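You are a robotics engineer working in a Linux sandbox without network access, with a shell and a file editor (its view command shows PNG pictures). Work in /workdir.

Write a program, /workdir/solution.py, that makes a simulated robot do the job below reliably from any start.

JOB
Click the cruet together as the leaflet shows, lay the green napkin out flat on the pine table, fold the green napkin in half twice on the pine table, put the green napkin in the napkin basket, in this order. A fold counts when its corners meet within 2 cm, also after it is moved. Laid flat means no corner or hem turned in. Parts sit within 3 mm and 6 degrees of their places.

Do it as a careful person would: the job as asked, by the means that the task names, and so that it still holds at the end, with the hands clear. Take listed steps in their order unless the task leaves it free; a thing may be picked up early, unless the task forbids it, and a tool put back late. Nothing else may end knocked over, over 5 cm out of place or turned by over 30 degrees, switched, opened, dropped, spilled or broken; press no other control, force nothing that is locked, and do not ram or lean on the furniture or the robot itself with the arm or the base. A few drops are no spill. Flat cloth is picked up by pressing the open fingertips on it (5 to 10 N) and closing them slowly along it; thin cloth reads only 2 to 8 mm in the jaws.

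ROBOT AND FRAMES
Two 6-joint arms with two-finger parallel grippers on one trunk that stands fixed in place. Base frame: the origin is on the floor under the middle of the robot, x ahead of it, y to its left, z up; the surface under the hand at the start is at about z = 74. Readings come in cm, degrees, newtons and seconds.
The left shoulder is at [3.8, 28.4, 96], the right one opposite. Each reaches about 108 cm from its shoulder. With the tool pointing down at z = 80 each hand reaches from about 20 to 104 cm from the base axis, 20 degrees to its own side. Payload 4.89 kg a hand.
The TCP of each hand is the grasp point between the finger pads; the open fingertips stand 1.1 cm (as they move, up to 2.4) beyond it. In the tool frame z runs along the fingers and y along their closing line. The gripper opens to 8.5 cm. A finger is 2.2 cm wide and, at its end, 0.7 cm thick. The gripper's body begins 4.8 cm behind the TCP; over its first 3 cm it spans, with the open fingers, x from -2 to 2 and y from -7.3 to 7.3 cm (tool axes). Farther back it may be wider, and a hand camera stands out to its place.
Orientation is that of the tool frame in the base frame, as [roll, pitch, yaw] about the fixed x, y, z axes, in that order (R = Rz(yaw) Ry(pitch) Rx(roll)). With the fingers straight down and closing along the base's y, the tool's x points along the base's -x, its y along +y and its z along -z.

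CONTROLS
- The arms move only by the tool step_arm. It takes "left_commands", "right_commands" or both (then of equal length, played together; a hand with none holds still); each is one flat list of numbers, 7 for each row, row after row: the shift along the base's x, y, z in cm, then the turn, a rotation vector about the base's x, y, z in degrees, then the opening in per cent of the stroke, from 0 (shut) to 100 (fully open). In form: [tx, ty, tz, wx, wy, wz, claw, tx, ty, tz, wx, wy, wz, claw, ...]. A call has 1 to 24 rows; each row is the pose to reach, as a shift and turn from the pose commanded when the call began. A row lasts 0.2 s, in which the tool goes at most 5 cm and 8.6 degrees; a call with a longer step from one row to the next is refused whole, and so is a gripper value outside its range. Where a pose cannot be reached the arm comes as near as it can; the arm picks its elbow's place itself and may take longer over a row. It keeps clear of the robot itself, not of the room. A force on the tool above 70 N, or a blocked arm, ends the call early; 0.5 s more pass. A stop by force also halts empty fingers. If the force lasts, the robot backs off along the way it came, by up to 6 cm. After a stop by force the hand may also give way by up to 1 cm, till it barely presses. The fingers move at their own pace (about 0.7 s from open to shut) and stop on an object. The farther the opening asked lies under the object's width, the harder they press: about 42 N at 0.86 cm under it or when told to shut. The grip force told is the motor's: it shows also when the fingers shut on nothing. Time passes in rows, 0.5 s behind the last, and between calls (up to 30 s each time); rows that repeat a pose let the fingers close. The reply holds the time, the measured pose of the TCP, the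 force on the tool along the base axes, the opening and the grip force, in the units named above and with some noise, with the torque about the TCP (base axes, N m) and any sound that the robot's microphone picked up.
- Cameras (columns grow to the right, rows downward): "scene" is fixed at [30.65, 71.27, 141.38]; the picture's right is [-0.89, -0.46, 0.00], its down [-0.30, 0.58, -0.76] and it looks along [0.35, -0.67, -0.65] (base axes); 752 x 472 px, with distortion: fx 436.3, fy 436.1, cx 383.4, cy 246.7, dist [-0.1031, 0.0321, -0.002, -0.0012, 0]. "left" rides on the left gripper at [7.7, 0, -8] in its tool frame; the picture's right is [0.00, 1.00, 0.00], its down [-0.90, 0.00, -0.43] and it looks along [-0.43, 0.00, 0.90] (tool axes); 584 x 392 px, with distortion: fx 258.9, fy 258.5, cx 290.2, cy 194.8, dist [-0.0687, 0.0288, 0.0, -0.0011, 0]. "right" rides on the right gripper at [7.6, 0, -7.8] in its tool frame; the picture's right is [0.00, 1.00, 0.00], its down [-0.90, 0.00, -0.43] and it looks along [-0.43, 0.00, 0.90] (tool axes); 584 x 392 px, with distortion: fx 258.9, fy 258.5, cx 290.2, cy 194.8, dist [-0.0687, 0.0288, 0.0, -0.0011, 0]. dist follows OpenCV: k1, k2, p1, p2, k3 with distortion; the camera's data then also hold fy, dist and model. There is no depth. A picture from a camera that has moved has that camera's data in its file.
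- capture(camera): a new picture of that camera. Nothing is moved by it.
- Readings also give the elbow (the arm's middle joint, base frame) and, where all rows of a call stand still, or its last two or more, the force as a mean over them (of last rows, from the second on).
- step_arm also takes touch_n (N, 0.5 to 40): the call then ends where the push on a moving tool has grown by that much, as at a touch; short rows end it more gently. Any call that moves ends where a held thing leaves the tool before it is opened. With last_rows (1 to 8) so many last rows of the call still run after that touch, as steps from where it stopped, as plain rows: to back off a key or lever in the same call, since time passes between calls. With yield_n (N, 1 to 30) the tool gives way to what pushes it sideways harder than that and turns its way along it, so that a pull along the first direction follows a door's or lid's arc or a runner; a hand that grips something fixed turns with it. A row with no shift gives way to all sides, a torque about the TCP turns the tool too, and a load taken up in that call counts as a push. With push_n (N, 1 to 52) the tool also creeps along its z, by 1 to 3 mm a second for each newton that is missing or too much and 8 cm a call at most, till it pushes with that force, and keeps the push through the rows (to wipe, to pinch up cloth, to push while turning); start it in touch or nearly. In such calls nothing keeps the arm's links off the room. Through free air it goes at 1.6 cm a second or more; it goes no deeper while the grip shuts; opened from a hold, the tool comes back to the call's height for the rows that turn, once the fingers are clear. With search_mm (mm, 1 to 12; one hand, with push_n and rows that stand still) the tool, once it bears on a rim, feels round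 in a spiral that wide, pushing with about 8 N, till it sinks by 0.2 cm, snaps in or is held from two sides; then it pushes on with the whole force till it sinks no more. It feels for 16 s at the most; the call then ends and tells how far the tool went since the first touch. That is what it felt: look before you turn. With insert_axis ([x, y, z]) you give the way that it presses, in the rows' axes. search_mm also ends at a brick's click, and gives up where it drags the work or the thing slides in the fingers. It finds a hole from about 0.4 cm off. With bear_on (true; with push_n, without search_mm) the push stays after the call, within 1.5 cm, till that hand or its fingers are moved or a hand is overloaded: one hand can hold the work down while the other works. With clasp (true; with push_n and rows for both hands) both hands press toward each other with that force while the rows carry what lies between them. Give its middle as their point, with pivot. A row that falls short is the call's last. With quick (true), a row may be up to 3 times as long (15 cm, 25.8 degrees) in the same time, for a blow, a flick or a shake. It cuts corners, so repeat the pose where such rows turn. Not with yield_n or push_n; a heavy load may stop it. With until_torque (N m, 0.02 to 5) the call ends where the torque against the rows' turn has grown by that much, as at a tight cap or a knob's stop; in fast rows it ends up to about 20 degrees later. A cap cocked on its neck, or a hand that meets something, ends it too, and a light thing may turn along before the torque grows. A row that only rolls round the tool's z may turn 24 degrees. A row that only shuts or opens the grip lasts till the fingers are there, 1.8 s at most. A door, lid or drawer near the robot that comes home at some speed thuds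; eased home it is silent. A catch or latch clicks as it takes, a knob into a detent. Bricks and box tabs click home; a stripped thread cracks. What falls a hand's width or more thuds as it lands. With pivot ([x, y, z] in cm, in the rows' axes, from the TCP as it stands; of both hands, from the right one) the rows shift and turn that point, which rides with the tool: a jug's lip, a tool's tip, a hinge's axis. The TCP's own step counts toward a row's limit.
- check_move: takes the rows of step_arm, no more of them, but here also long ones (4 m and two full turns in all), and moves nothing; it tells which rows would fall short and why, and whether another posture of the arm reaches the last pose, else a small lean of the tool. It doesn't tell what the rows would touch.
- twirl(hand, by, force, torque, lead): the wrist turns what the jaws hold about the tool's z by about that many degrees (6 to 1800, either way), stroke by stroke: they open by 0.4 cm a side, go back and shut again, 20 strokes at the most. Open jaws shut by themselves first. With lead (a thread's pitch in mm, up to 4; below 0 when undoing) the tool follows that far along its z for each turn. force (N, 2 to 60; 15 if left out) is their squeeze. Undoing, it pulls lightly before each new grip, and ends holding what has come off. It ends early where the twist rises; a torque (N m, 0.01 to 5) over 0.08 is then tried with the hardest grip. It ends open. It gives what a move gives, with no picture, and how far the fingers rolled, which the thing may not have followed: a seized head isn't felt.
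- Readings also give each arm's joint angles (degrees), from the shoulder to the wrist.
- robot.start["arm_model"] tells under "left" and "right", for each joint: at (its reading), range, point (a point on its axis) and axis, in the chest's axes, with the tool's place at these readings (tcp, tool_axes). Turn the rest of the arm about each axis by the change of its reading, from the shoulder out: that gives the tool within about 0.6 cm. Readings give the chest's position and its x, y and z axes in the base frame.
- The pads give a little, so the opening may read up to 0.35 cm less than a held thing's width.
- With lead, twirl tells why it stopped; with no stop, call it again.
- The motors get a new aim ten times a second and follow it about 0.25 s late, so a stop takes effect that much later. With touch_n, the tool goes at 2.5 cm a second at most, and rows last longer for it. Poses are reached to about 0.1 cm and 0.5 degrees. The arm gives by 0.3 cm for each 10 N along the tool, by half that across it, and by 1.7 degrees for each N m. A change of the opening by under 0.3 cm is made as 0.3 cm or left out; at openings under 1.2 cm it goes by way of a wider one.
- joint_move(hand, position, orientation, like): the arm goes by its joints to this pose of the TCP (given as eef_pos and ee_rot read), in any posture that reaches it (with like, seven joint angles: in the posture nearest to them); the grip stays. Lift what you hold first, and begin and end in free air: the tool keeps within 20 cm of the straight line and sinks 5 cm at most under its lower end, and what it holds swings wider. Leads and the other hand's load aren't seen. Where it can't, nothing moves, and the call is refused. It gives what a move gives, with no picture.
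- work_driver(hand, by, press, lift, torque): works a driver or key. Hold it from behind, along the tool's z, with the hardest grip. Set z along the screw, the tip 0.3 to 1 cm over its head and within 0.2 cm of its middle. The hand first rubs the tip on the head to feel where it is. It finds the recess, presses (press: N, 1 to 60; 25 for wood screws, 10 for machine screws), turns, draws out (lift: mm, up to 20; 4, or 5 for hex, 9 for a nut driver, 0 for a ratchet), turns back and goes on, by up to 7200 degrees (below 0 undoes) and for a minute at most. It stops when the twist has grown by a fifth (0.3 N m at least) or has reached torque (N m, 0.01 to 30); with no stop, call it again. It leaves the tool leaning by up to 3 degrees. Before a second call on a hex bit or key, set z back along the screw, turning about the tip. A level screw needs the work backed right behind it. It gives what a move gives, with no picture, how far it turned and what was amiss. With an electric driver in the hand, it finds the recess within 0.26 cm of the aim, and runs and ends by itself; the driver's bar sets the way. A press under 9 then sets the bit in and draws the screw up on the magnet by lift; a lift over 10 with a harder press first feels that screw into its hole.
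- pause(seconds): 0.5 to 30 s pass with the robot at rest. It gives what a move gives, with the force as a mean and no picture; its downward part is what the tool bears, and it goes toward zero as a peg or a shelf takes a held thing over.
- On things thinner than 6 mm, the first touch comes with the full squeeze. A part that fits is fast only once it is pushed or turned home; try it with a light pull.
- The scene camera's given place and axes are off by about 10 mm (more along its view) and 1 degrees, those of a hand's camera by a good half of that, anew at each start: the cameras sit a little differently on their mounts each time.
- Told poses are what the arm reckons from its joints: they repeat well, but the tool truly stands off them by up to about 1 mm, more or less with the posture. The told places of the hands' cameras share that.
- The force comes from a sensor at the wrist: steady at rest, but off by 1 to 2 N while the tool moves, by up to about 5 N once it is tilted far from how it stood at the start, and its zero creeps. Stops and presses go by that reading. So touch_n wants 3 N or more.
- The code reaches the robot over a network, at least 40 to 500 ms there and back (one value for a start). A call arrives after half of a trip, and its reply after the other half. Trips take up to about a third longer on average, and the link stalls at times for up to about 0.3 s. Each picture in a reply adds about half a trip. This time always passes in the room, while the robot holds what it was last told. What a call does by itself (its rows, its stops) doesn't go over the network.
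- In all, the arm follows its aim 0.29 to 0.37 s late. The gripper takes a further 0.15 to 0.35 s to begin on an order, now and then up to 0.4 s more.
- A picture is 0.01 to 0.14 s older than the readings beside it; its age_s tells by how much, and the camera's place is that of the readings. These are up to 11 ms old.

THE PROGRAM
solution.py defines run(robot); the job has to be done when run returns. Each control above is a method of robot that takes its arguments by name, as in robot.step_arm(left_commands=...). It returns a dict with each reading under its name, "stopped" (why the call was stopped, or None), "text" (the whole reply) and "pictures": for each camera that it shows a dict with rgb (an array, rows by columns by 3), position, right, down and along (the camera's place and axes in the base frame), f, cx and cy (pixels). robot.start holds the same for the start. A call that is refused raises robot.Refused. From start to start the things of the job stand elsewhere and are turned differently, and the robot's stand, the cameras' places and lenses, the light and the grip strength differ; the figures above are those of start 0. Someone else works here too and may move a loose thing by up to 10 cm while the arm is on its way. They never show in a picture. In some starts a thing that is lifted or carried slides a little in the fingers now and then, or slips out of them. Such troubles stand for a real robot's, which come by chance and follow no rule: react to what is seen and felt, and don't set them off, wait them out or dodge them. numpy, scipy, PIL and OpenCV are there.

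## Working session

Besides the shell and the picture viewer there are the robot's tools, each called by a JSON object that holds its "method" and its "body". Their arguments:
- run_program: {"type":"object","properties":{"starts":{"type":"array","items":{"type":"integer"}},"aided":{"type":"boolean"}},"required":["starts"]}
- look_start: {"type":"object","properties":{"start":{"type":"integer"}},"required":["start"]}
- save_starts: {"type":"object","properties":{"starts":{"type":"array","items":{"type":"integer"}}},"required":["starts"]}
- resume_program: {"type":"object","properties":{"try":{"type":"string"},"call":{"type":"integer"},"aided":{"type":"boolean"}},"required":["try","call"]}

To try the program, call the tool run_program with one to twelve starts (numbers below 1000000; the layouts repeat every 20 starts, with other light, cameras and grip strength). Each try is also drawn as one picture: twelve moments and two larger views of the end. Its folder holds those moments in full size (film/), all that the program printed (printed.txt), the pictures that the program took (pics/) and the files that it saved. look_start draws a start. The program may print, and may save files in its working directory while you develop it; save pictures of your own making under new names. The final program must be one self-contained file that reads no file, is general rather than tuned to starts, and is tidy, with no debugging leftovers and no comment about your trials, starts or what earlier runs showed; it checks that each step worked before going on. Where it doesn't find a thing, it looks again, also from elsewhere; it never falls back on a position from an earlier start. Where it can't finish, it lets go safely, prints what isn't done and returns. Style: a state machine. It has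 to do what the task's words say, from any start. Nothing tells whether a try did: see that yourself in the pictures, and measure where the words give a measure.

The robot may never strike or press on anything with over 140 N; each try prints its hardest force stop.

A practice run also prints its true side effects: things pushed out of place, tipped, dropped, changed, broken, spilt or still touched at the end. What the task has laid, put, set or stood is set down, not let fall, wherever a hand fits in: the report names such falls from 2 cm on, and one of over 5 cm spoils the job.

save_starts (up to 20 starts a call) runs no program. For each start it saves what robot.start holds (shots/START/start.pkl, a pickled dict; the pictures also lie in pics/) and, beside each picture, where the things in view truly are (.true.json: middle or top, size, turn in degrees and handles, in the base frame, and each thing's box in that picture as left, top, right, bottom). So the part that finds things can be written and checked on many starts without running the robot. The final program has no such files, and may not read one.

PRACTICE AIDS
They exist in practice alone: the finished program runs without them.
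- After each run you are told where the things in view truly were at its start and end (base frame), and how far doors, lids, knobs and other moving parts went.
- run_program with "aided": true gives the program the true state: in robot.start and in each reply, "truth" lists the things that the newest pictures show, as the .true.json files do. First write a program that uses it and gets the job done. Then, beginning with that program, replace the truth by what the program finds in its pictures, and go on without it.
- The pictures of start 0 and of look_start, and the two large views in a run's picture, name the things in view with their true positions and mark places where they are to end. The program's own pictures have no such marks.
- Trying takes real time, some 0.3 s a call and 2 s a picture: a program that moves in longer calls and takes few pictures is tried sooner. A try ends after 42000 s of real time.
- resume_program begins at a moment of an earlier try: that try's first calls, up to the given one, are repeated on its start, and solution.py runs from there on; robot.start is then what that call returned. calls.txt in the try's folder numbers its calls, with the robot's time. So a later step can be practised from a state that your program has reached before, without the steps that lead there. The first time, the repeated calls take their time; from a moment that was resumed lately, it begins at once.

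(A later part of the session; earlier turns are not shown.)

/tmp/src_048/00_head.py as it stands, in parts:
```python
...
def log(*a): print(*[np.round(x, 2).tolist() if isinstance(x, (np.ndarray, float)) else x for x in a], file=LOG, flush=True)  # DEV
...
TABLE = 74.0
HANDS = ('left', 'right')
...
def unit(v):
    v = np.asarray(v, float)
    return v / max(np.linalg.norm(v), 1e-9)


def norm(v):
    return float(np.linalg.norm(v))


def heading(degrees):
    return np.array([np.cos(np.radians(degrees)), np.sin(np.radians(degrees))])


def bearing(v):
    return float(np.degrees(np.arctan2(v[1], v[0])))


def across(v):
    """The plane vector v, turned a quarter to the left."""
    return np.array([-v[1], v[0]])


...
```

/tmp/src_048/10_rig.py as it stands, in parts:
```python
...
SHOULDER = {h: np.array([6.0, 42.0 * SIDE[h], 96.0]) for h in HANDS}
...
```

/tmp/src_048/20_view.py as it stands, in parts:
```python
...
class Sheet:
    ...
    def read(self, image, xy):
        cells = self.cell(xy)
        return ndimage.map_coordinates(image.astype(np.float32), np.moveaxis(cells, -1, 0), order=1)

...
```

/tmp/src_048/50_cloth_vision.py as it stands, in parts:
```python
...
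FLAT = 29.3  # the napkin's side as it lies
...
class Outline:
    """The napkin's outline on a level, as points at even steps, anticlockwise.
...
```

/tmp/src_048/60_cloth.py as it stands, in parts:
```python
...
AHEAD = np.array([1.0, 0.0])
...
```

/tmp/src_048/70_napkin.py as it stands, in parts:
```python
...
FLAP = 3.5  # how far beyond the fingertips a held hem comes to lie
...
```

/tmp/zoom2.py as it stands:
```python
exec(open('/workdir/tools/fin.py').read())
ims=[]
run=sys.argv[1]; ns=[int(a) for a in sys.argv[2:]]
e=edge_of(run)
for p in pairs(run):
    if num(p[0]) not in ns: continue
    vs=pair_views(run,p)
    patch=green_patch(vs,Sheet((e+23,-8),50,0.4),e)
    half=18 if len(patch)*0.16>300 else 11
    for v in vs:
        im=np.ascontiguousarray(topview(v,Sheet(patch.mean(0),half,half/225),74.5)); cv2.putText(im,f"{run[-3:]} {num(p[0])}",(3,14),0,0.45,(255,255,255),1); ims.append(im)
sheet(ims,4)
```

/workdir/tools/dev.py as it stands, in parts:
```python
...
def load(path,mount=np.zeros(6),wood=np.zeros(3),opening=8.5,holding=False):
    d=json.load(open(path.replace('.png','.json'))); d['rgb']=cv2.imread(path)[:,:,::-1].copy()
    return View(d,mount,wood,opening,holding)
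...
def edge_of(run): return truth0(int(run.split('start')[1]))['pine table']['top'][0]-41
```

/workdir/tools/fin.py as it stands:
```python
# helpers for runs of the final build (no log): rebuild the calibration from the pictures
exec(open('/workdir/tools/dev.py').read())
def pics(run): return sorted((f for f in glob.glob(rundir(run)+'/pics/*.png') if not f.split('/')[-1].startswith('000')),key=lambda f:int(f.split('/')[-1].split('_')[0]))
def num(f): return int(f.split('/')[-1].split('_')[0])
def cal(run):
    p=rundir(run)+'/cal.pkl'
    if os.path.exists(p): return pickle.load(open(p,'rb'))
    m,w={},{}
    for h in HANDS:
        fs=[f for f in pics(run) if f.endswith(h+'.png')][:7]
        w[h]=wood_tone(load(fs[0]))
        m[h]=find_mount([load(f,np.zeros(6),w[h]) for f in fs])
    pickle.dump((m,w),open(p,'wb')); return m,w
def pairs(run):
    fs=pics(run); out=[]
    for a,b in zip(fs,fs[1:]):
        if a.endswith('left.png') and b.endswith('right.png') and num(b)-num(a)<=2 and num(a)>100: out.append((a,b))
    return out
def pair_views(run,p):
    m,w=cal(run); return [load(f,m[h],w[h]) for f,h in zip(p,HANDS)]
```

View /workdir/v/a.png

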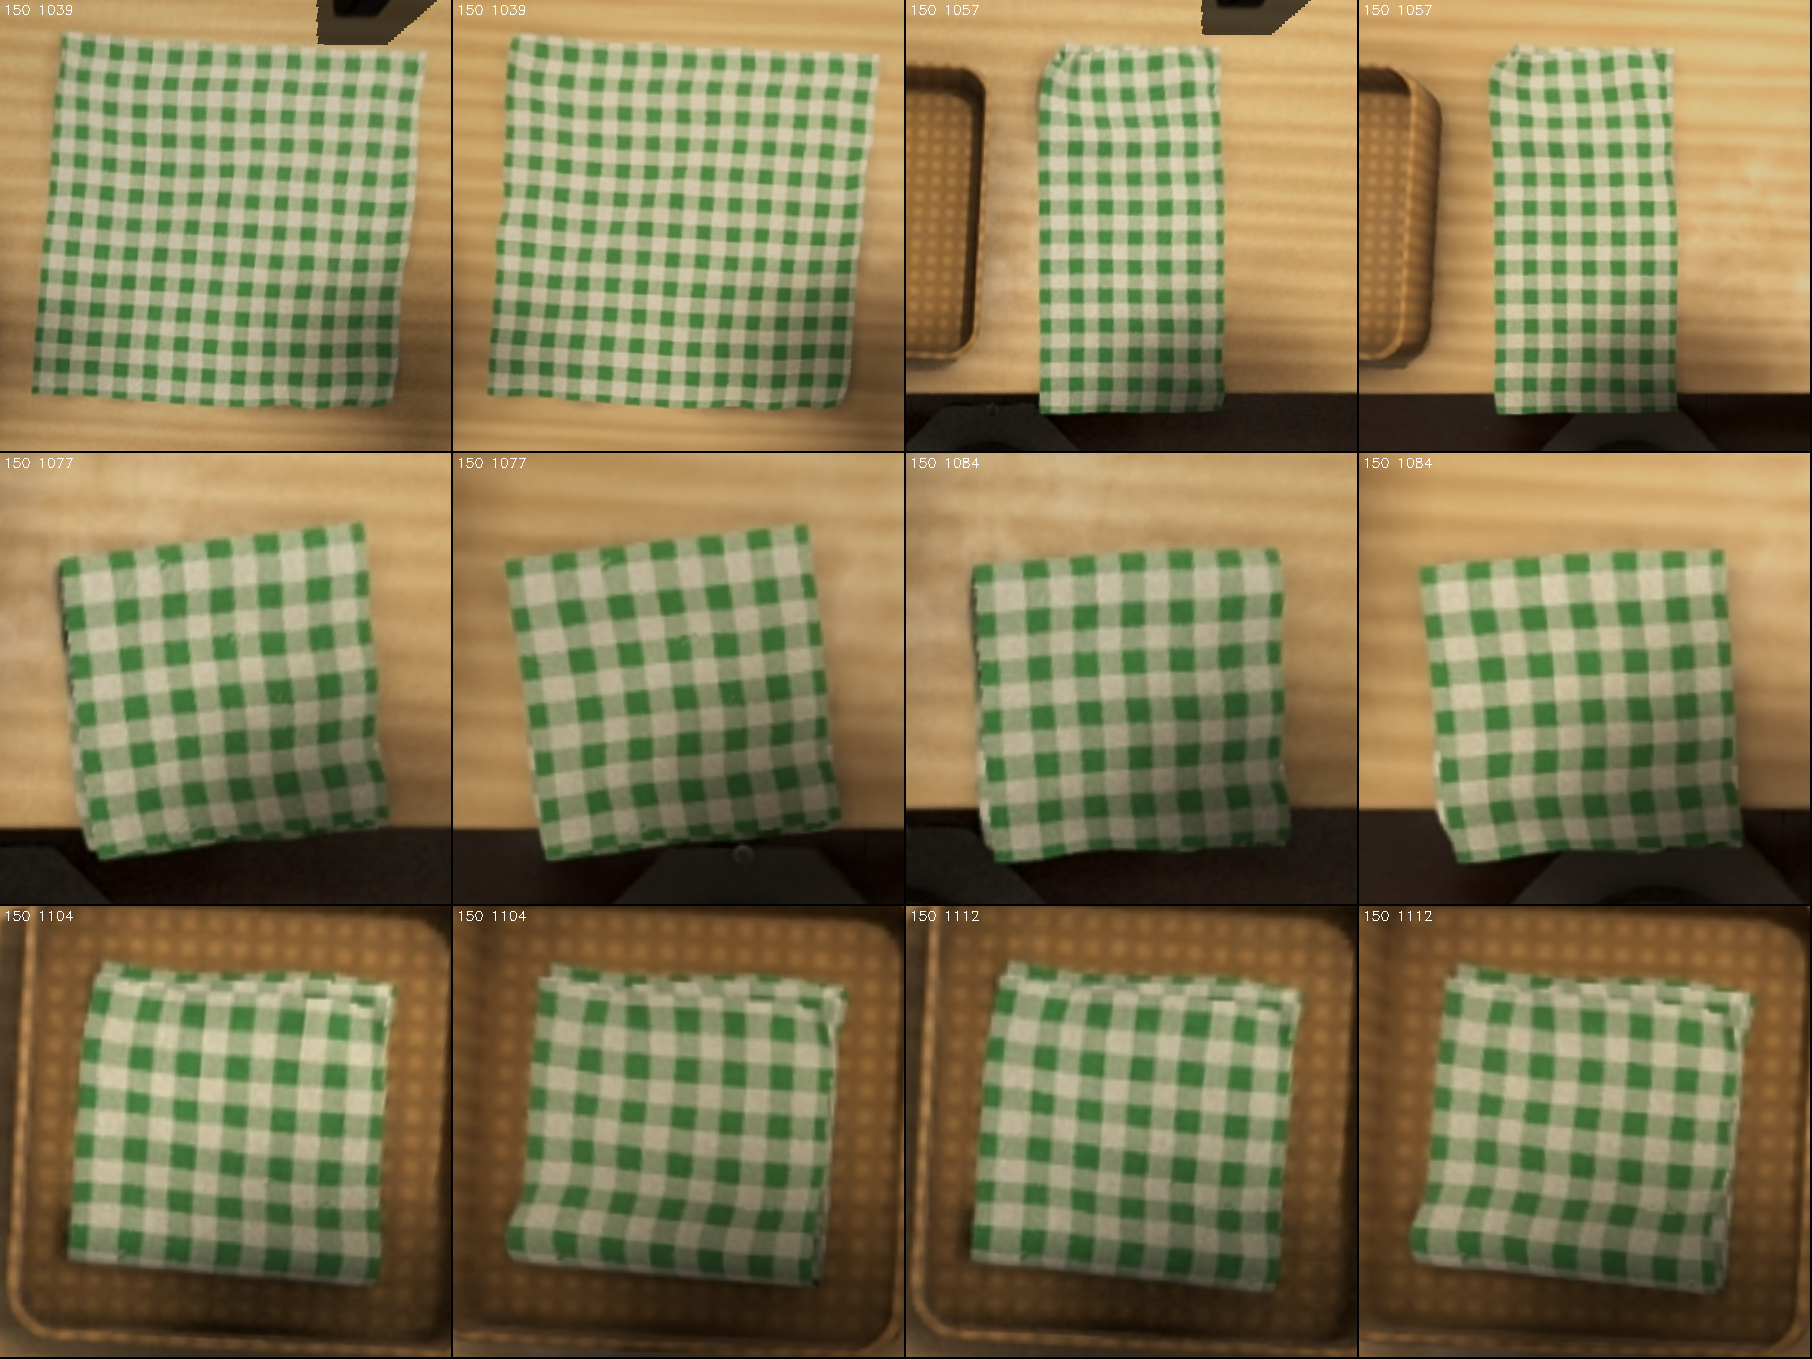

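```bash
cd /workdir; ls runs | grep -E '^04[0-7]' | cut -c1-3 | sort | uniq -c | tr '\n' ' '; echo; grep -E "^(NAP|STATE|PINCH|\s\[|OVERH)" runs/047_start120/log.txt | tail -42 | cut -c1-220
```

```text
      1 040       1 041      12 042       1 043      12 044      12 045       1 046      12 047 
NAP seen [[36.3, -13.3, 0.1], [8.3, -6.3, 0.1], [7.3, 15.3, 0.5], [36.3, 16.4, 0.1]] top 2.4 open 0.89 d [21.6, 28.9, 29.0, 29.7, 36.0, 40.7] lane [46.5, -1.59]
STATE check_flat 199.8 112
STATE lay_out 199.8 112
PINCH {'left': 0.19, 'right': 0.19} [32.2, 33.0] 
NAP held [[7.0, -14.5, 0.1], [9.2, 15.2, 0.1], [37.2, 10.9, 0.3], [35.6, -10.9, 0.1]] top 3.0 open 0.89 d [21.9, 28.3, 28.8, 29.8, 37.1, 39.5] lane [46.5, -1.59]
NAP seen [[7.3, -14.2, 0.1], [8.5, 15.1, 0.1], [37.2, 15.1, 0.1], [36.7, -14.2, 0.1]] top 1.1 open 0.99 d [28.7, 29.3, 29.3, 29.4, 40.7, 41.9] lane [46.5, -1.44]
STATE check_flat 246.1 135
STATE fold_once 246.1 135
PINCH {'left': 0.19, 'right': 0.19} [33.2, 32.7] 
NAP gathered [[9.4, -14.5, 0.1], [10.3, 15.0, 0.1], [35.8, 15.1, 0.1], [34.7, -14.5, 0.1]] top 2.5 open 0.87 d [25.3, 25.5, 29.5, 29.6, 38.3, 39.7] lane [46.5, -1.44]
NAP laid [[28.3, -7.5, 0.2], [-1.3, -7.6, 0.1], [-1.8, -7.6, -0.8], [27.8, -7.3, 0.1]] top 2.3 open 0.49 d [0.5, 1.0, 29.1, 29.6, 29.6, 30.1] lane [46.5, -1.44]
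NAP released [[28.3, -7.5, 0.2], [-1.3, -7.6, 0.1], [-1.6, -7.6, -1.1], [27.8, -7.3, 0.1]] top 0.5 open 0.51 d [0.5, 1.2, 29.1, 29.4, 29.6, 29.9] lane [46.5, -1.44]
NAP seen [[28.3, -7.4, 0.2], [-1.3, -7.5, 0.1], [-1.6, -7.5, -1.1], [27.8, -7.2, 0.1]] top 0.5 open 0.51 d [0.5, 1.2, 29.1, 29.4, 29.6, 29.9] lane [46.5, -1.54]
STATE check_overhang 285.9 156
OVERHANG [1.36, 1.23]
STATE fold_again 285.9 156
NAP under [[28.3, -7.4, 0.2], [-1.2, -7.6, 0.1], [-1.6, -7.5, -0.9], [27.8, -7.2, 0.1]] top 0.5 open 0.51 d [0.5, 1.1, 29.0, 29.4, 29.5, 29.9] lane [46.5, -1.54]
NAP raised [[28.3, -7.4, 0.2], [-0.9, -7.4, 1.6], [-1.4, -7.4, 1.8], [27.8, -7.2, 0.1]] top 2.0 open 0.51 d [0.5, 0.5, 28.7, 29.2, 29.3, 29.7] lane [46.5, -1.54]
PINCH {'left': 0.19, 'right': 0.19} [32.7, 32.6] 
NAP gathered [[27.2, -7.9, 0.2], [-1.1, -7.2, 2.7], [-1.4, -7.1, 3.1], [26.7, -7.8, 0.1]] top 3.1 open 0.49 d [0.5, 0.5, 27.9, 28.3, 28.4, 28.8] lane [46.5, -1.54]
NAP top [[0.0, -9.0, 0.1], [14.2, -6.3, 14.1], [14.1, -6.3, 14.7], [0.5, -8.8, 0.2]] top 14.7 open 0.3 d [0.5, 0.6, 19.7, 20.0, 20.1, 20.5] lane [46.5, -1.54]
NAP laid [[0.3, -9.1, 0.1], [3.2, -8.4, 2.9], [2.9, -8.4, 3.3], [0.7, -8.9, 0.2]] top 3.6 open 0.27 d [0.5, 0.5, 3.7, 3.8, 4.1, 4.2] lane [46.5, -1.54]
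NAP released [[0.3, -9.1, 0.1], [1.3, -9.0, 0.4], [0.7, -8.8, 0.3], [0.7, -8.9, 0.2]] top 1.5 open 0.27 d [0.1, 0.5, 0.5, 0.6, 0.6, 1.0] lane [46.5, -1.54]
NAP seen [[0.3, -9.1, 0.1], [1.3, -9.0, 0.4], [0.7, -8.8, 0.3], [0.7, -8.9, 0.2]] top 1.5 open 0.27 d [0.1, 0.5, 0.5, 0.6, 0.6, 1.0] lane [46.5, -1.54]
STATE check_overhang 331.4 182
OVERHANG [1.3, 0.04]
STATE push_to_edge 331.4 182
NAP pushed [[-1.6, -7.7, -1.2], [-1.0, -7.7, 0.4], [-1.6, -7.5, 0.1], [-1.6, -7.5, -0.1]] top 1.6 open 0.26 d [0.2, 0.7, 0.8, 1.1, 1.3, 1.7] lane [46.5, -1.54]
NAP seen [[-1.7, -7.7, -1.2], [-1.1, -7.7, 0.4], [-1.6, -7.5, 0.1], [-1.7, -7.5, -0.1]] top 1.6 open 0.26 d [0.2, 0.6, 0.8, 1.1, 1.3, 1.7] lane [46.5, -1.54]
STATE check_overhang 346.3 190
OVERHANG [1.89, 1.64]
STATE stow 346.3 190
NAP under [[-1.5, -7.7, -1.2], [-1.1, -7.7, 0.5], [-1.6, -7.5, 0.1], [-1.7, -7.5, 0.0]] top 1.6 open 0.26 d [0.1, 0.7, 0.8, 1.2, 1.3, 1.7] lane [46.5, -1.54]
NAP raised [[-1.4, -7.5, 1.9], [-0.7, -7.6, 1.8], [-1.1, -7.3, 2.1], [-1.1, -7.3, 2.0]] top 2.7 open 0.25 d [0.1, 0.4, 0.4, 0.5, 0.6, 0.7] lane [46.5, -1.54]
PINCH {'left': 0.27, 'right': 0.3} [32.8, 11.4] 
NAP gathered [[-1.1, -7.6, 2.3], [-0.8, -7.6, 2.2], [-1.0, -7.4, 2.3], [-0.9, -7.5, 2.2]] top 2.8 open 0.25 d [0.1, 0.2, 0.2, 0.2, 0.3, 0.3] lane [46.5, -1.54]
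NAP over [[5.1, 26.3, 23.3], [5.2, 26.4, 23.0], [5.2, 26.6, 23.2], [5.2, 26.5, 23.0]] top 23.8 open 0.06 d [0.1, 0.2, 0.3, 0.3, 0.3, 0.4] lane [46.5, -1.54]
NAP laid [[16.7, 25.7, 3.4], [16.8, 25.7, 3.0], [16.8, 25.9, 3.2], [16.7, 25.8, 3.0]] top 3.8 open 0.23 d [0.1, 0.2, 0.3, 0.3, 0.4, 0.4] lane [46.5, -1.04]
NAP released [[18.4, 25.6, 0.9], [18.5, 25.6, 0.6], [18.4, 25.7, 0.7], [18.3, 25.7, 0.8]] top 2.6 open 0.26 d [0.1, 0.2, 0.2, 0.2, 0.3, 0.3] lane [46.5, -1.04]
NAP seen [[18.4, 25.6, 0.9], [18.5, 25.6, 0.6], [18.4, 25.7, 0.7], [18.3, 25.7, 0.8]] top 2.6 open 0.26 d [0.1, 0.2, 0.2, 0.2, 0.3, 0.3] lane [46.5, -1.04]
STATE check_basket 392.6 216
NAP seen [[18.4, 25.6, 0.9], [18.5, 25.6, 0.6], [18.4, 25.7, 0.7], [18.3, 25.7, 0.8]] top 2.6 open 0.26 d [0.1, 0.2, 0.2, 0.2, 0.3, 0.3] lane [46.5, -1.04]
```

```bash
cd /workdir; cat > /tmp/scan.py <<'EOF'
import re,glob,numpy as np
for d in sorted(glob.glob('/workdir/runs/04[2457]_*')):
    L=open(d+'/log.txt').read().split('\n'); st=''; out=[]
    for l in L:
        if l.startswith('STATE'):
            st=l.split()[1]
            if st in('fold_once','fold_again','stow','push_to_edge'): out.append('|'+dict(fold_once='F1',fold_again='F2',stow='S',push_to_edge='P')[st])
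            if st in('shake_out',): out.append('|X')
        if l.startswith('PINCH') and st in('fold_again','stow'): out.append('w'+'/'.join(re.findall(r': ([\d.]+)',l)))
        if l.startswith('NAP') and st in('fold_once','fold_again','stow','push_to_edge'):
            tag=l.split()[1]; ds=eval(re.search(r' d (\[.*?\])',l).group(1))
            two=st=='fold_once' or (st=='fold_again' and tag in('under','raised','gathered','top','laid'))
            if st=='fold_once' and tag!='seen': continue
            if tag in('under','top','over','pushed'): continue
            out.append(f"{tag[0]}{ds[1] if two else ds[-1]}")
    print(d.split('/')[-1].replace('_start',':'),' '.join(out)[-230:])
EOF
python3 /tmp/scan.py
```

```text
042:60 |F1 s0.9 |F2 r0.9 w0.2/0.2 g0.8 l0.5 r0.7 s0.7 |P s0.7 |P s0.7 |S r0.9 w0.27/0.31 g0.9 l0.7 r1.4 s1.4
042:61 
042:62 
042:64 |F1 s12.0 s12.0 |X |X
042:67 |F1 s1.4 |F2 r0.5 w0.2/0.2 g0.4 l0.3 r1.3 s1.3 |P s1.2 |P s1.2 |S r1.6 w0.32/0.36 g1.5 l1.5 r2.0 s2.0
042:68 
042:69 
042:70 
042:74 
042:76 
042:78 |X |F1 s0.5 |F2 r0.5 w0.2/0.2 g0.4 l0.9 r1.2 s1.1 |P s1.1 |X |F1 s1.9 |F2 r1.9 w0.2/0.17 g2.0 l4.9 r16.7 s16.6 |P s16.6 |P s16.5 |S r14.8 w0.36/0.23 g14.6 l14.0 r15.6 s15.6
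042:79 
044:83 |F1 s1.1 |F2 r0.4 w0.21/0.21 g0.2 l0.6 r0.8 s0.8 |P s0.8 |P s1.1 |X |F1 s1.2 |F2 r0.5 w0.21/0.21 g0.4 l0.3 r1.1 s1.1 |P s1.7 |P s1.8 |S r2.0 w0.31/0.31 g0.3 l0.3 r0.7 s0.7 p0.7
044:84 |F1 s0.6 |X |F1 s1.1 |X |F1 s0.6 |X
044:85 |F1 s1.9 |F2 r0.4 w0.2/0.2 g0.4 l0.4 r1.3 s1.2 |P s1.4 |P s2.2 |S r2.9 w0.31/0.37 g3.3 l3.2 r1.9 s1.5 p1.5
044:86 |F1 s28.8 s28.8 |F1 s4.6 |X
044:88 |F1 s1.4 |F2 r0.9 w0.2/0.24 g2.3 l2.3 r1.7 s2.5 |P s2.2 |P s2.1 |S r1.5 w0.28/0.28 g1.3 l1.3 r1.6 s1.6 p1.0
044:91 |F1 s0.3 |F2 r0.3 w0.25/0.22 g0.5 l0.7 r0.9 s0.9 |P s1.0 |P s1.1 |S r0.8 w0.32/0.32 g1.1 l1.0 r1.2 s1.2 p1.3
044:92 |F1 s1.1 |X |F1 s0.7 |F2 r0.7 w0.2/0.2 g0.7 l1.4 r0.8 s0.9 |P s1.1 |S r0.8 w0.26/0.26 g0.6 l0.5 r0.9 s0.9 p0.9
044:93 |F1 s1.3 |X |F1 s0.9 |X
044:95 |F1 s1.2 |X |F1 s2.1 |X |F1 s1.6 |X
044:96 |F1 s0.6 |X
044:97 |F1 s1.5 |F2 r0.9 w0.2/0.2 g0.7 l0.6 r1.5 s1.5 |P s1.6 |P s1.6 |S r1.6 w0.32/0.32 g1.6 l1.6 r1.8 s1.8 p1.8
044:98 |F1 s1.5 |F2 r1.5 w0.2/0.2 g1.5 l0.3 r0.7 s0.7 |P s0.7 |P s1.6 |S r0.5 w0.33/0.33 g0.4 l0.4 r1.4 s1.4 p1.4
045:100 |F1 |F2 w0.21/0.21 |P |P |S w0.21/1.31 |X |X |F1 |F2 w0.21/0.21 |X |F1 |F2 w0.23/0.16 |X
045:101 |F1 |F2 w0.22/0.22 |P |S w0.32/0.29
045:102 |F1 |F2 w0.19/0.19 |P |S w1.1/0.3
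045:103 |F1 |F2 w0.2/0.2 |P |S w0.31/0.31
045:106 |F1 |F2 w0.19/0.19 |P |S w1.47/0.35
045:107 |F1 |F2 w0.2/0.2 |P |S w0.29/0.32
045:109 |F1 |F2 w0.2/0.2 |P |S w0.27/0.16
045:110 |F1 |F2 |F2 |F2 |F2 |F2 |F2 |F2 |F2 |X |F1 |F2
045:113 |F1 |F2 w0.21/0.23 |P |P |S w0.28/0.32
045:114 |F1 |F2 w0.19/0.19 |P |S w0.29/0.32
045:116 |F1 |F2 w0.2/0.2 |P |S w0.29/0.32
045:119 |F1 |F2 w0.2/0.2 |P |S w0.29/0.29
047:120 |F1 s1.2 |F2 r0.5 w0.19/0.19 g0.5 l0.5 r1.0 s1.0 |P s1.7 |S r0.7 w0.27/0.3 g0.3 l0.4 r0.3 s0.3
047:124 |F1 s1.0 |F2 r0.9 w0.2/0.2 g0.3 l0.3 r1.6 s1.4 |P s1.5 |S r1.2 w0.28/0.32 g0.6 l0.5 r0.7 s0.7 p0.7
047:125 |F1 s2.2 |F2 r0.5 w0.19/0.19 g0.6 l0.4 r0.9 s0.8 |P s0.9 |S r0.6 w0.29/0.31 g0.3 l0.2 r0.7 s0.7 p0.7
047:128 |F1 s0.8 |F2 r0.8 w0.2/0.2 g0.6 l1.5 r2.0 s2.0 |P s2.0 |S r1.7 w0.29/0.33 g1.7 l1.7 r1.8 s1.9 p1.7
047:129 |F1 s1.3 |F2 r0.6 w0.18/0.18 g0.3 l0.5 r0.9 s0.9 |P s1.7 |S r0.6 w0.3/0.3 g0.3 l0.3 r0.5 s0.5 p0.5
047:130 |F1 s0.7 |F2 r0.5 w0.2/0.29 g2.1 l3.1 r4.1 s4.1 |X |F1 s1.6 |F2 r1.6 w0.2/0.2 g1.6 l0.3 r0.7 s0.7 |P s1.2 |P s1.4 |P s1.5 |S r1.4 w0.33/0.33 g1.1 l1.0 r2.0 s2.0 p2.1 |X
047:131 |F1 s2.2 |F2 r2.2 w0.2/0.2 g2.3 l0.9 r1.0 s1.0 |P s0.9 |S r0.9 w0.33/0.33 g1.0 l1.0 r1.1 s1.1 p1.1
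047:132 |F1 s0.8 |F2 r0.8 w0.21/0.21 g0.8 l0.9 r0.9 s1.0 |P s1.0 |S r1.0 w0.27/0.32 g0.9 l0.8 r1.2 s1.2 p1.2
047:134 |F1 s0.7 |F2 r0.7 w0.21/0.21 g0.8 l0.8 r0.9 s0.9 |P s0.9 |S r0.8 w0.27/0.32 g0.9 l0.8 r1.1 s1.1 p1.1
047:135 |F1 s1.2 |F2 r0.6 w0.19/0.19 g0.4 l0.5 r1.1 s1.1 |P s1.4 |S r0.9 w0.32/0.32 g0.7 l0.7 r0.9 s0.9 p0.9
047:137 |F1 s1.5 |F2 r1.0 w0.2/0.2 g0.9 l0.9 r1.3 s1.3 |P s1.4 |P s1.3 |P s1.4 |S r1.6 w0.28/0.36 g1.3 l1.4 r1.7 s1.7 p1.7
047:138 |F1 s1.3 |F2 r1.2 w0.21/0.21 g2.7 l2.7 r1.2 s1.2 |P s1.2 |P s1.2 |P s1.2 |P s1.2 |S r1.2 w0.28/0.28 g1.5 l1.4 r1.7 s1.7 p1.8
```

```bash
cd /workdir; for r in 047_start128 047_start130 047_start137 047_start138 047_start132 047_start131 047_start134 044_start97 044_start98 044_start85; do echo $r; awk '/^STATE stow/{s=1;n=0} /^STATE shake/{s=0} s&&/^NAP (gath|laid|rele|press)|^FOLDED/{print "   " substr($0,1,135)}' runs/$r/log.txt | tail -5; done; for r in runs/04[457]_*; do awk -v r=$r '/^STATE/{s=$2} /^#/{last=$0} s=="fold_once"&&/^NAP laid/{l=last} s=="fold_once"&&/^PINCH/{p=$0} s=="fold_again"&&/^PINCH/{print r, p, $0}' $r/log.txt; done | sed "s/PINCH//g; s/'left': //g; s/'right': //g; s/runs.//" | awk '{print $1,$2,$3,$6,$7,$8}' | tr '\n' ';'
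```

```text
047_start128
   NAP gathered [[-1.0, 3.8, 2.6], [-1.1, 3.8, 2.6], [-1.5, 4.8, 3.2], [-0.8, 3.6, 2.2]] top 3.2 open 0.25 d [0.1, 0.5, 0.5, 1.2, 1.3, 1.7
   NAP laid [[19.3, 25.8, 3.6], [19.3, 25.8, 3.7], [19.5, 26.8, 4.3], [19.1, 25.6, 3.3]] top 4.3 open 0.23 d [0.1, 0.4, 0.5, 1.2, 1.3, 1.7
   NAP released [[22.2, 25.6, 0.6], [22.1, 25.8, 0.7], [22.4, 26.8, 0.8], [21.0, 25.6, 0.7]] top 2.8 open 0.27 d [0.2, 1.0, 1.1, 1.1, 1.2,
   NAP pressing [[22.2, 25.6, 0.6], [22.2, 25.8, 0.7], [22.5, 26.6, 0.8], [21.1, 25.6, 0.7]] top 1.7 open 0.27 d [0.2, 0.9, 1.1, 1.1, 1.1,
   FOLDED? [14.84, 15.0] blunt [0.09, 0.45, 0.45, 0.33] astray [0.11, 0.18, 0.13, 0.08] level 0.3
047_start130
   NAP gathered [[-1.7, 5.9, 3.3], [-1.8, 5.4, 3.7], [-1.7, 4.9, 3.6], [-1.4, 5.7, 2.9]] top 4.0 open 0.23 d [0.5, 0.5, 0.6, 0.9, 1.0, 1.1
   NAP laid [[18.4, 26.2, 4.5], [18.5, 25.7, 4.8], [18.5, 25.2, 4.7], [18.3, 26.0, 4.2]] top 4.8 open 0.23 d [0.4, 0.5, 0.6, 0.7, 1.0, 1.0
   NAP released [[21.3, 26.1, 0.8], [21.7, 25.5, 0.7], [21.7, 24.8, 0.6], [20.4, 26.0, 1.6]] top 2.9 open 0.27 d [0.7, 0.7, 1.2, 1.4, 1.7,
   NAP pressing [[21.1, 26.4, 0.8], [21.5, 25.9, 0.7], [21.5, 25.0, 0.6], [20.3, 26.4, 1.6]] top 1.9 open 0.27 d [0.6, 0.9, 1.1, 1.5, 1.6,
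   FOLDED? [14.7, 14.84] blunt [0.1, 0.16, 0.88, 0.36] astray [0.19, 0.21, 0.8, 0.47] level 0.4
047_start137
   NAP gathered [[-0.7, -9.6, 2.1], [-0.5, -9.4, 2.1], [-1.1, -9.0, 2.8], [-0.6, -9.9, 2.0]] top 3.2 open 0.25 d [0.3, 0.3, 0.5, 1.0, 1.0,
   NAP laid [[20.0, 25.8, 3.2], [20.0, 26.0, 3.1], [20.2, 26.4, 4.0], [19.9, 25.5, 3.0]] top 4.2 open 0.23 d [0.2, 0.4, 0.5, 1.0, 1.0, 1.4
   NAP released [[21.6, 25.6, 1.2], [22.4, 26.1, 0.6], [23.0, 26.4, 0.6], [21.7, 25.5, 0.8]] top 2.0 open 0.27 d [0.4, 0.7, 0.9, 1.1, 1.6,
   NAP pressing [[21.6, 25.6, 1.2], [22.4, 26.1, 0.6], [23.0, 26.4, 0.6], [21.7, 25.5, 0.8]] top 2.0 open 0.27 d [0.4, 0.7, 0.9, 1.1, 1.6,
   FOLDED? [14.94, 14.93] blunt [0.43, 0.75, 0.23, 0.22] astray [0.07, 0.25, 0.31, 0.15] level 0.5
047_start138
   NAP gathered [[-1.1, -9.9, 3.2], [-0.8, -10.4, 2.7], [-0.7, -11.1, 2.4], [-0.9, -10.1, 2.9]] top 3.5 open 0.24 d [0.4, 0.4, 0.8, 0.8, 1
   NAP laid [[19.5, 26.7, 4.0], [19.3, 26.2, 3.5], [19.2, 25.5, 3.4], [19.5, 26.5, 3.7]] top 4.6 open 0.23 d [0.4, 0.4, 0.7, 0.7, 1.1, 1.4
   NAP released [[22.4, 26.5, 0.7], [21.8, 25.8, 0.7], [21.3, 25.3, 1.0], [22.3, 26.2, 0.6]] top 2.1 open 0.27 d [0.3, 0.6, 0.8, 0.9, 1.4,
   NAP pressing [[22.4, 26.2, 0.7], [21.8, 25.5, 0.7], [21.2, 24.9, 1.0], [22.3, 25.9, 0.6]] top 1.9 open 0.27 d [0.3, 0.6, 0.9, 0.9, 1.5,
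   FOLDED? [14.61, 15.12] blunt [0.36, 0.67, 0.05, 0.3] astray [0.09, 0.29, 0.14, 0.27] level 0.6
047_start132
   NAP gathered [[-1.0, -3.0, 2.8], [-1.0, -3.1, 2.7], [-1.2, -2.4, 3.0], [-0.8, -2.9, 2.3]] top 3.8 open 0.24 d [0.1, 0.5, 0.5, 0.7, 0.8,
   NAP laid [[17.0, 26.2, 3.7], [16.9, 26.1, 3.7], [17.0, 26.8, 4.0], [16.8, 26.3, 3.4]] top 4.4 open 0.22 d [0.1, 0.4, 0.4, 0.7, 0.8, 0.8
   NAP released [[20.0, 26.1, 0.6], [19.9, 26.0, 0.6], [20.0, 26.6, 0.7], [18.9, 26.1, 0.9]] top 2.3 open 0.27 d [0.1, 0.5, 0.6, 1.0, 1.1,
   NAP pressing [[19.7, 25.8, 0.6], [19.6, 25.8, 0.6], [19.8, 26.4, 0.7], [18.7, 26.0, 0.9]] top 1.6 open 0.27 d [0.1, 0.6, 0.6, 1.0, 1.1,
   FOLDED? [14.79, 14.84] blunt [0.33, 0.23, 0.35, 0.22] astray [0.06, 0.11, 0.11, 0.16] level 0.4
047_start131
   NAP gathered [[-0.9, 2.6, 2.4], [-1.1, 2.7, 2.7], [-1.1, 3.2, 2.6], [-0.6, 2.6, 1.9]] top 3.4 open 0.24 d [0.4, 0.5, 0.6, 0.7, 0.9, 1.0
   NAP laid [[19.1, 27.3, 3.4], [19.2, 27.4, 3.8], [19.1, 27.8, 3.8], [18.8, 27.2, 3.0]] top 4.3 open 0.23 d [0.4, 0.4, 0.5, 0.6, 0.9, 1.0
   NAP released [[21.9, 27.6, 0.6], [22.1, 27.6, 0.7], [21.9, 28.0, 0.8], [21.0, 27.6, 0.8]] top 1.9 open 0.27 d [0.2, 0.4, 0.5, 0.9, 1.0,
   NAP pressing [[21.9, 27.6, 0.6], [22.1, 27.6, 0.7], [21.9, 28.0, 0.8], [21.0, 27.5, 0.8]] top 1.7 open 0.27 d [0.2, 0.4, 0.5, 0.9, 1.0,
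   FOLDED? [14.8, 14.69] blunt [0.21, 0.28, 0.25, 0.21] astray [0.11, 0.1, 0.16, 0.23] level 0.2
047_start134
   NAP gathered [[-0.9, -7.5, 2.8], [-1.1, -7.6, 3.0], [-1.2, -7.2, 3.1], [-0.8, -7.7, 2.5]] top 3.1 open 0.25 d [0.3, 0.4, 0.4, 0.5, 0.6,
   NAP laid [[19.0, 25.9, 3.7], [19.0, 25.8, 4.0], [19.0, 26.3, 4.1], [18.8, 25.8, 3.5]] top 4.1 open 0.23 d [0.3, 0.3, 0.5, 0.5, 0.6, 0.8
   NAP released [[21.8, 25.7, 0.6], [21.9, 25.7, 0.7], [21.8, 26.1, 0.8], [20.8, 25.6, 0.8]] top 2.1 open 0.27 d [0.1, 0.4, 0.4, 1.0, 1.1,
   NAP pressing [[21.8, 25.7, 0.6], [21.8, 25.7, 0.7], [21.8, 26.1, 0.8], [20.8, 25.6, 0.8]] top 1.8 open 0.27 d [0.1, 0.4, 0.4, 1.0, 1.0,
   FOLDED? [14.86, 14.77] blunt [0.26, 0.31, 0.25, 0.32] astray [0.08, 0.07, 0.08, 0.14] level 0.6
044_start97
   NAP gathered [[-0.7, -8.6, 2.6], [-0.7, -8.0, 2.9], [-1.0, -7.6, 3.2], [-0.5, -8.9, 2.4]] top 3.4 open 0.26 d [0.4, 0.6, 0.7, 1.0, 1.2,
   NAP laid [[20.0, 25.5, 3.5], [20.1, 26.1, 3.6], [20.2, 26.5, 4.1], [19.9, 25.2, 3.2]] top 4.4 open 0.23 d [0.4, 0.6, 0.6, 1.0, 1.2, 1.6
   NAP released [[21.9, 25.2, 0.7], [23.1, 26.1, 0.6], [23.2, 26.5, 0.6], [22.1, 25.3, 0.6]] top 2.0 open 0.27 d [0.2, 0.4, 1.3, 1.5, 1.6,
   NAP pressing [[21.9, 25.2, 0.7], [23.1, 26.1, 0.6], [23.2, 26.5, 0.6], [22.1, 25.3, 0.6]] top 1.8 open 0.27 d [0.2, 0.4, 1.3, 1.5, 1.6,
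   FOLDED? [14.75, 15.05] blunt [0.39, 0.75, 0.18, 0.32] astray [0.11, 0.29, 0.28, 0.18] level 0.4
044_start98
   NAP gathered [[-1.0, -8.6, 2.9], [-0.8, -8.6, 2.6], [-0.8, -8.5, 2.8], [-0.8, -8.4, 2.7]] top 3.0 open 0.25 d [0.1, 0.2, 0.2, 0.2, 0.3,
   NAP laid [[19.3, 25.0, 4.1], [19.2, 24.9, 3.7], [19.3, 25.1, 3.8], [19.3, 25.2, 3.7]] top 4.1 open 0.23 d [0.1, 0.2, 0.3, 0.3, 0.4, 0.4
   NAP released [[22.1, 25.1, 0.8], [21.1, 24.8, 1.4], [22.2, 25.1, 0.6], [22.1, 25.3, 0.7]] top 2.1 open 0.27 d [0.2, 0.2, 0.2, 1.2, 1.3,
   NAP pressing [[22.0, 24.9, 0.8], [21.0, 24.6, 1.4], [22.1, 24.9, 0.6], [21.9, 25.0, 0.7]] top 1.9 open 0.28 d [0.2, 0.2, 0.2, 1.2, 1.2,
   FOLDED? [14.6, 14.81] blunt [0.26, 0.38, 0.29, 0.07] astray [0.06, 0.06, 0.2, 0.28] level 0.6
044_start85
   NAP gathered [[-0.4, -7.5, 1.5], [-1.7, -6.4, 3.7], [-2.0, -6.3, 4.1], [-1.8, -6.7, 3.5]] top 4.1 open 0.24 d [0.4, 0.5, 0.7, 2.6, 2.8,
   NAP laid [[19.0, 26.0, 2.4], [19.7, 27.2, 4.7], [19.8, 27.3, 5.2], [19.6, 26.8, 4.7]] top 5.2 open 0.22 d [0.4, 0.5, 0.7, 2.5, 2.7, 3.2
   NAP released [[22.4, 26.5, 1.9], [23.7, 26.9, 0.6], [23.7, 27.0, 0.7], [23.0, 26.7, 0.7]] top 2.0 open 0.26 d [0.1, 0.7, 0.8, 1.4, 1.8,
   NAP pressing [[22.6, 26.5, 1.6], [23.7, 26.9, 0.6], [23.7, 27.0, 0.7], [23.1, 26.7, 0.7]] top 1.8 open 0.26 d [0.1, 0.6, 0.7, 1.0, 1.5,
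   FOLDED? [14.43, 14.68] blunt [0.41, 0.57, 0.02, 0.33] astray [0.15, 0.29, 0.15, 0.21] level 0.5
044_start83 {0.21, 0.21} {0.21, 0.21} [30.9,;044_start83 {0.21, 0.21} {0.21, 0.21} [29.7,;044_start85 {0.2, 0.2} {0.2, 0.2} [33.1,;044_start88 {0.2, 0.2} {0.2, 0.24} [38.1,;044_start91 {0.22, 0.22} {0.25, 0.22} [36.0,;044_start92 {0.2, 0.2} {0.2, 0.2} [41.4,;044_start97 {0.2, 0.2} {0.2, 0.2} [32.3,;044_start98 {0.2, 0.2} {0.2, 0.2} [29.0,;045_start100 {0.21, 0.21} {0.21, 0.21} [39.8,;045_start100 {0.21, 0.21} {0.21, 0.21} [43.6,;045_start100 {0.21, 0.21} {0.23, 0.16} [44.2,;045_start101 {0.22, 0.22} {0.22, 0.22} [38.6,;045_start102 {0.19, 0.19} {0.19, 0.19} [30.1,;045_start103 {0.2, 0.2} {0.2, 0.2} [30.7,;045_start106 {0.19, 0.19} {0.19, 0.19} [29.4,;045_start107 {0.2, 0.2} {0.2, 0.2} [27.9,;045_start109 {0.2, 0.2} {0.2, 0.2} [31.3,;045_start113 {0.21, 0.21} {0.21, 0.23} [42.9,;045_start114 {0.19, 0.19} {0.19, 0.19} [37.8,;045_start116 {0.2, 0.2} {0.2, 0.2} [30.6,;045_start119 {0.2, 0.2} {0.2, 0.2} [38.8,;047_start120 {0.19, 0.19} {0.19, 0.19} [32.7,;047_start124 {0.2, 0.2} {0.2, 0.2} [37.9,;047_start125 {0.19, 0.19} {0.19, 0.19} [34.9,;047_start128 {0.2, 0.2} {0.2, 0.2} [36.0,;047_start129 {0.18, 0.18} {0.18, 0.18} [38.9,;047_start130 {0.2, 0.2} {0.2, 0.29} [40.6,;047_start130 {0.2, 0.2} {0.2, 0.2} [40.8,;047_start131 {0.2, 0.2} {0.2, 0.2} [31.0,;047_start132 {0.21, 0.21} {0.21, 0.21} [35.9,;047_start134 {0.21, 0.21} {0.21, 0.21} [35.4,;047_start135 {0.19, 0.19} {0.19, 0.19} [33.3,;047_start137 {0.2, 0.2} {0.2, 0.2} [32.6,;047_start138 {0.21, 0.21} {0.21, 0.21} [38.6,;
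```

```bash
cd /workdir; cat > /tmp/cr.py <<'EOF'
exec(open('/workdir/tools/fin.py').read())
for s,n in ((150,333),(150,1068),(142,517),(143,338),(147,333),(141,392),(149,451),(148,319)):
    run=f'048_start{s}'; e=edge_of(run)
    p=[p for p in pairs(run) if num(p[0])==n][0]; m,w=cal(run)
    vs=[load(f,m[h],w[h],0.2,True) for f,h in zip(p,HANDS)]
    ty=(vs[0].told[0][1]+vs[1].told[0][1])/2
    points=Outline(vs,np.array([e+8,ty]),e,TABLE+0.3,3.0).points
    end = points[points[:, 0] < points[:, 0].min() + 5]; middle = (end[:, 1].min() + end[:, 1].max()) / 2
    end=np.array([np.median(end[np.abs(end[:, 1] - middle) < 5, 0]), middle - 0.55])
    way=unit(np.array([e+FLAT-3.8,ty])-end); ang=90+2*bearing(way); c=end+FLAP*way
    pt=c-5.9*heading(ang); fw=-across(heading(ang))
    print(s,n,'edge',e,'track',round(ty,1),'end',end,'bearing',round(bearing(way),1),'cramped',round(31.5-norm(pt-16*fw-SHOULDER['right'][:2]),2),'at take',round(31.5-norm(np.array([e,ty-5.9])-16*AHEAD-SHOULDER['right'][:2]),2))
EOF
python3 /tmp/cr.py; python3 /tmp/zoom2.py 048_start150 818 836 926 945
```

```text
150 333 edge 31.5 track -8.1 end [ 31.14 -10.86] bearing 6.0 cramped 4.98 at take 1.96
150 1068 edge 31.5 track -7.4 end [31.18 -9.5 ] bearing 4.6 cramped 3.47 at take 1.28
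142 517 edge 41.5 track -1.0 end [41.73 -3.36] bearing 5.3 cramped -7.45 at take -8.64
143 338 edge 36.5 track -1.1 end [36.04 -3.12] bearing 4.5 cramped -4.52 at take -6.43
147 333 edge 31.5 track -1.0 end [31.   -3.36] bearing 5.2 cramped -1.78 at take -4.86
141 392 edge 46.5 track -5.7 end [46.59 -7.88] bearing 4.9 cramped -7.61 at take -7.54
149 451 edge 36.5 track -4.4 end [35.82 -6.35] bearing 4.2 cramped -1.75 at take -3.34
148 319 edge 51.5 track -4.2 end [50.61 -5.35] bearing 2.5 cramped -12.55 at take -11.97
```

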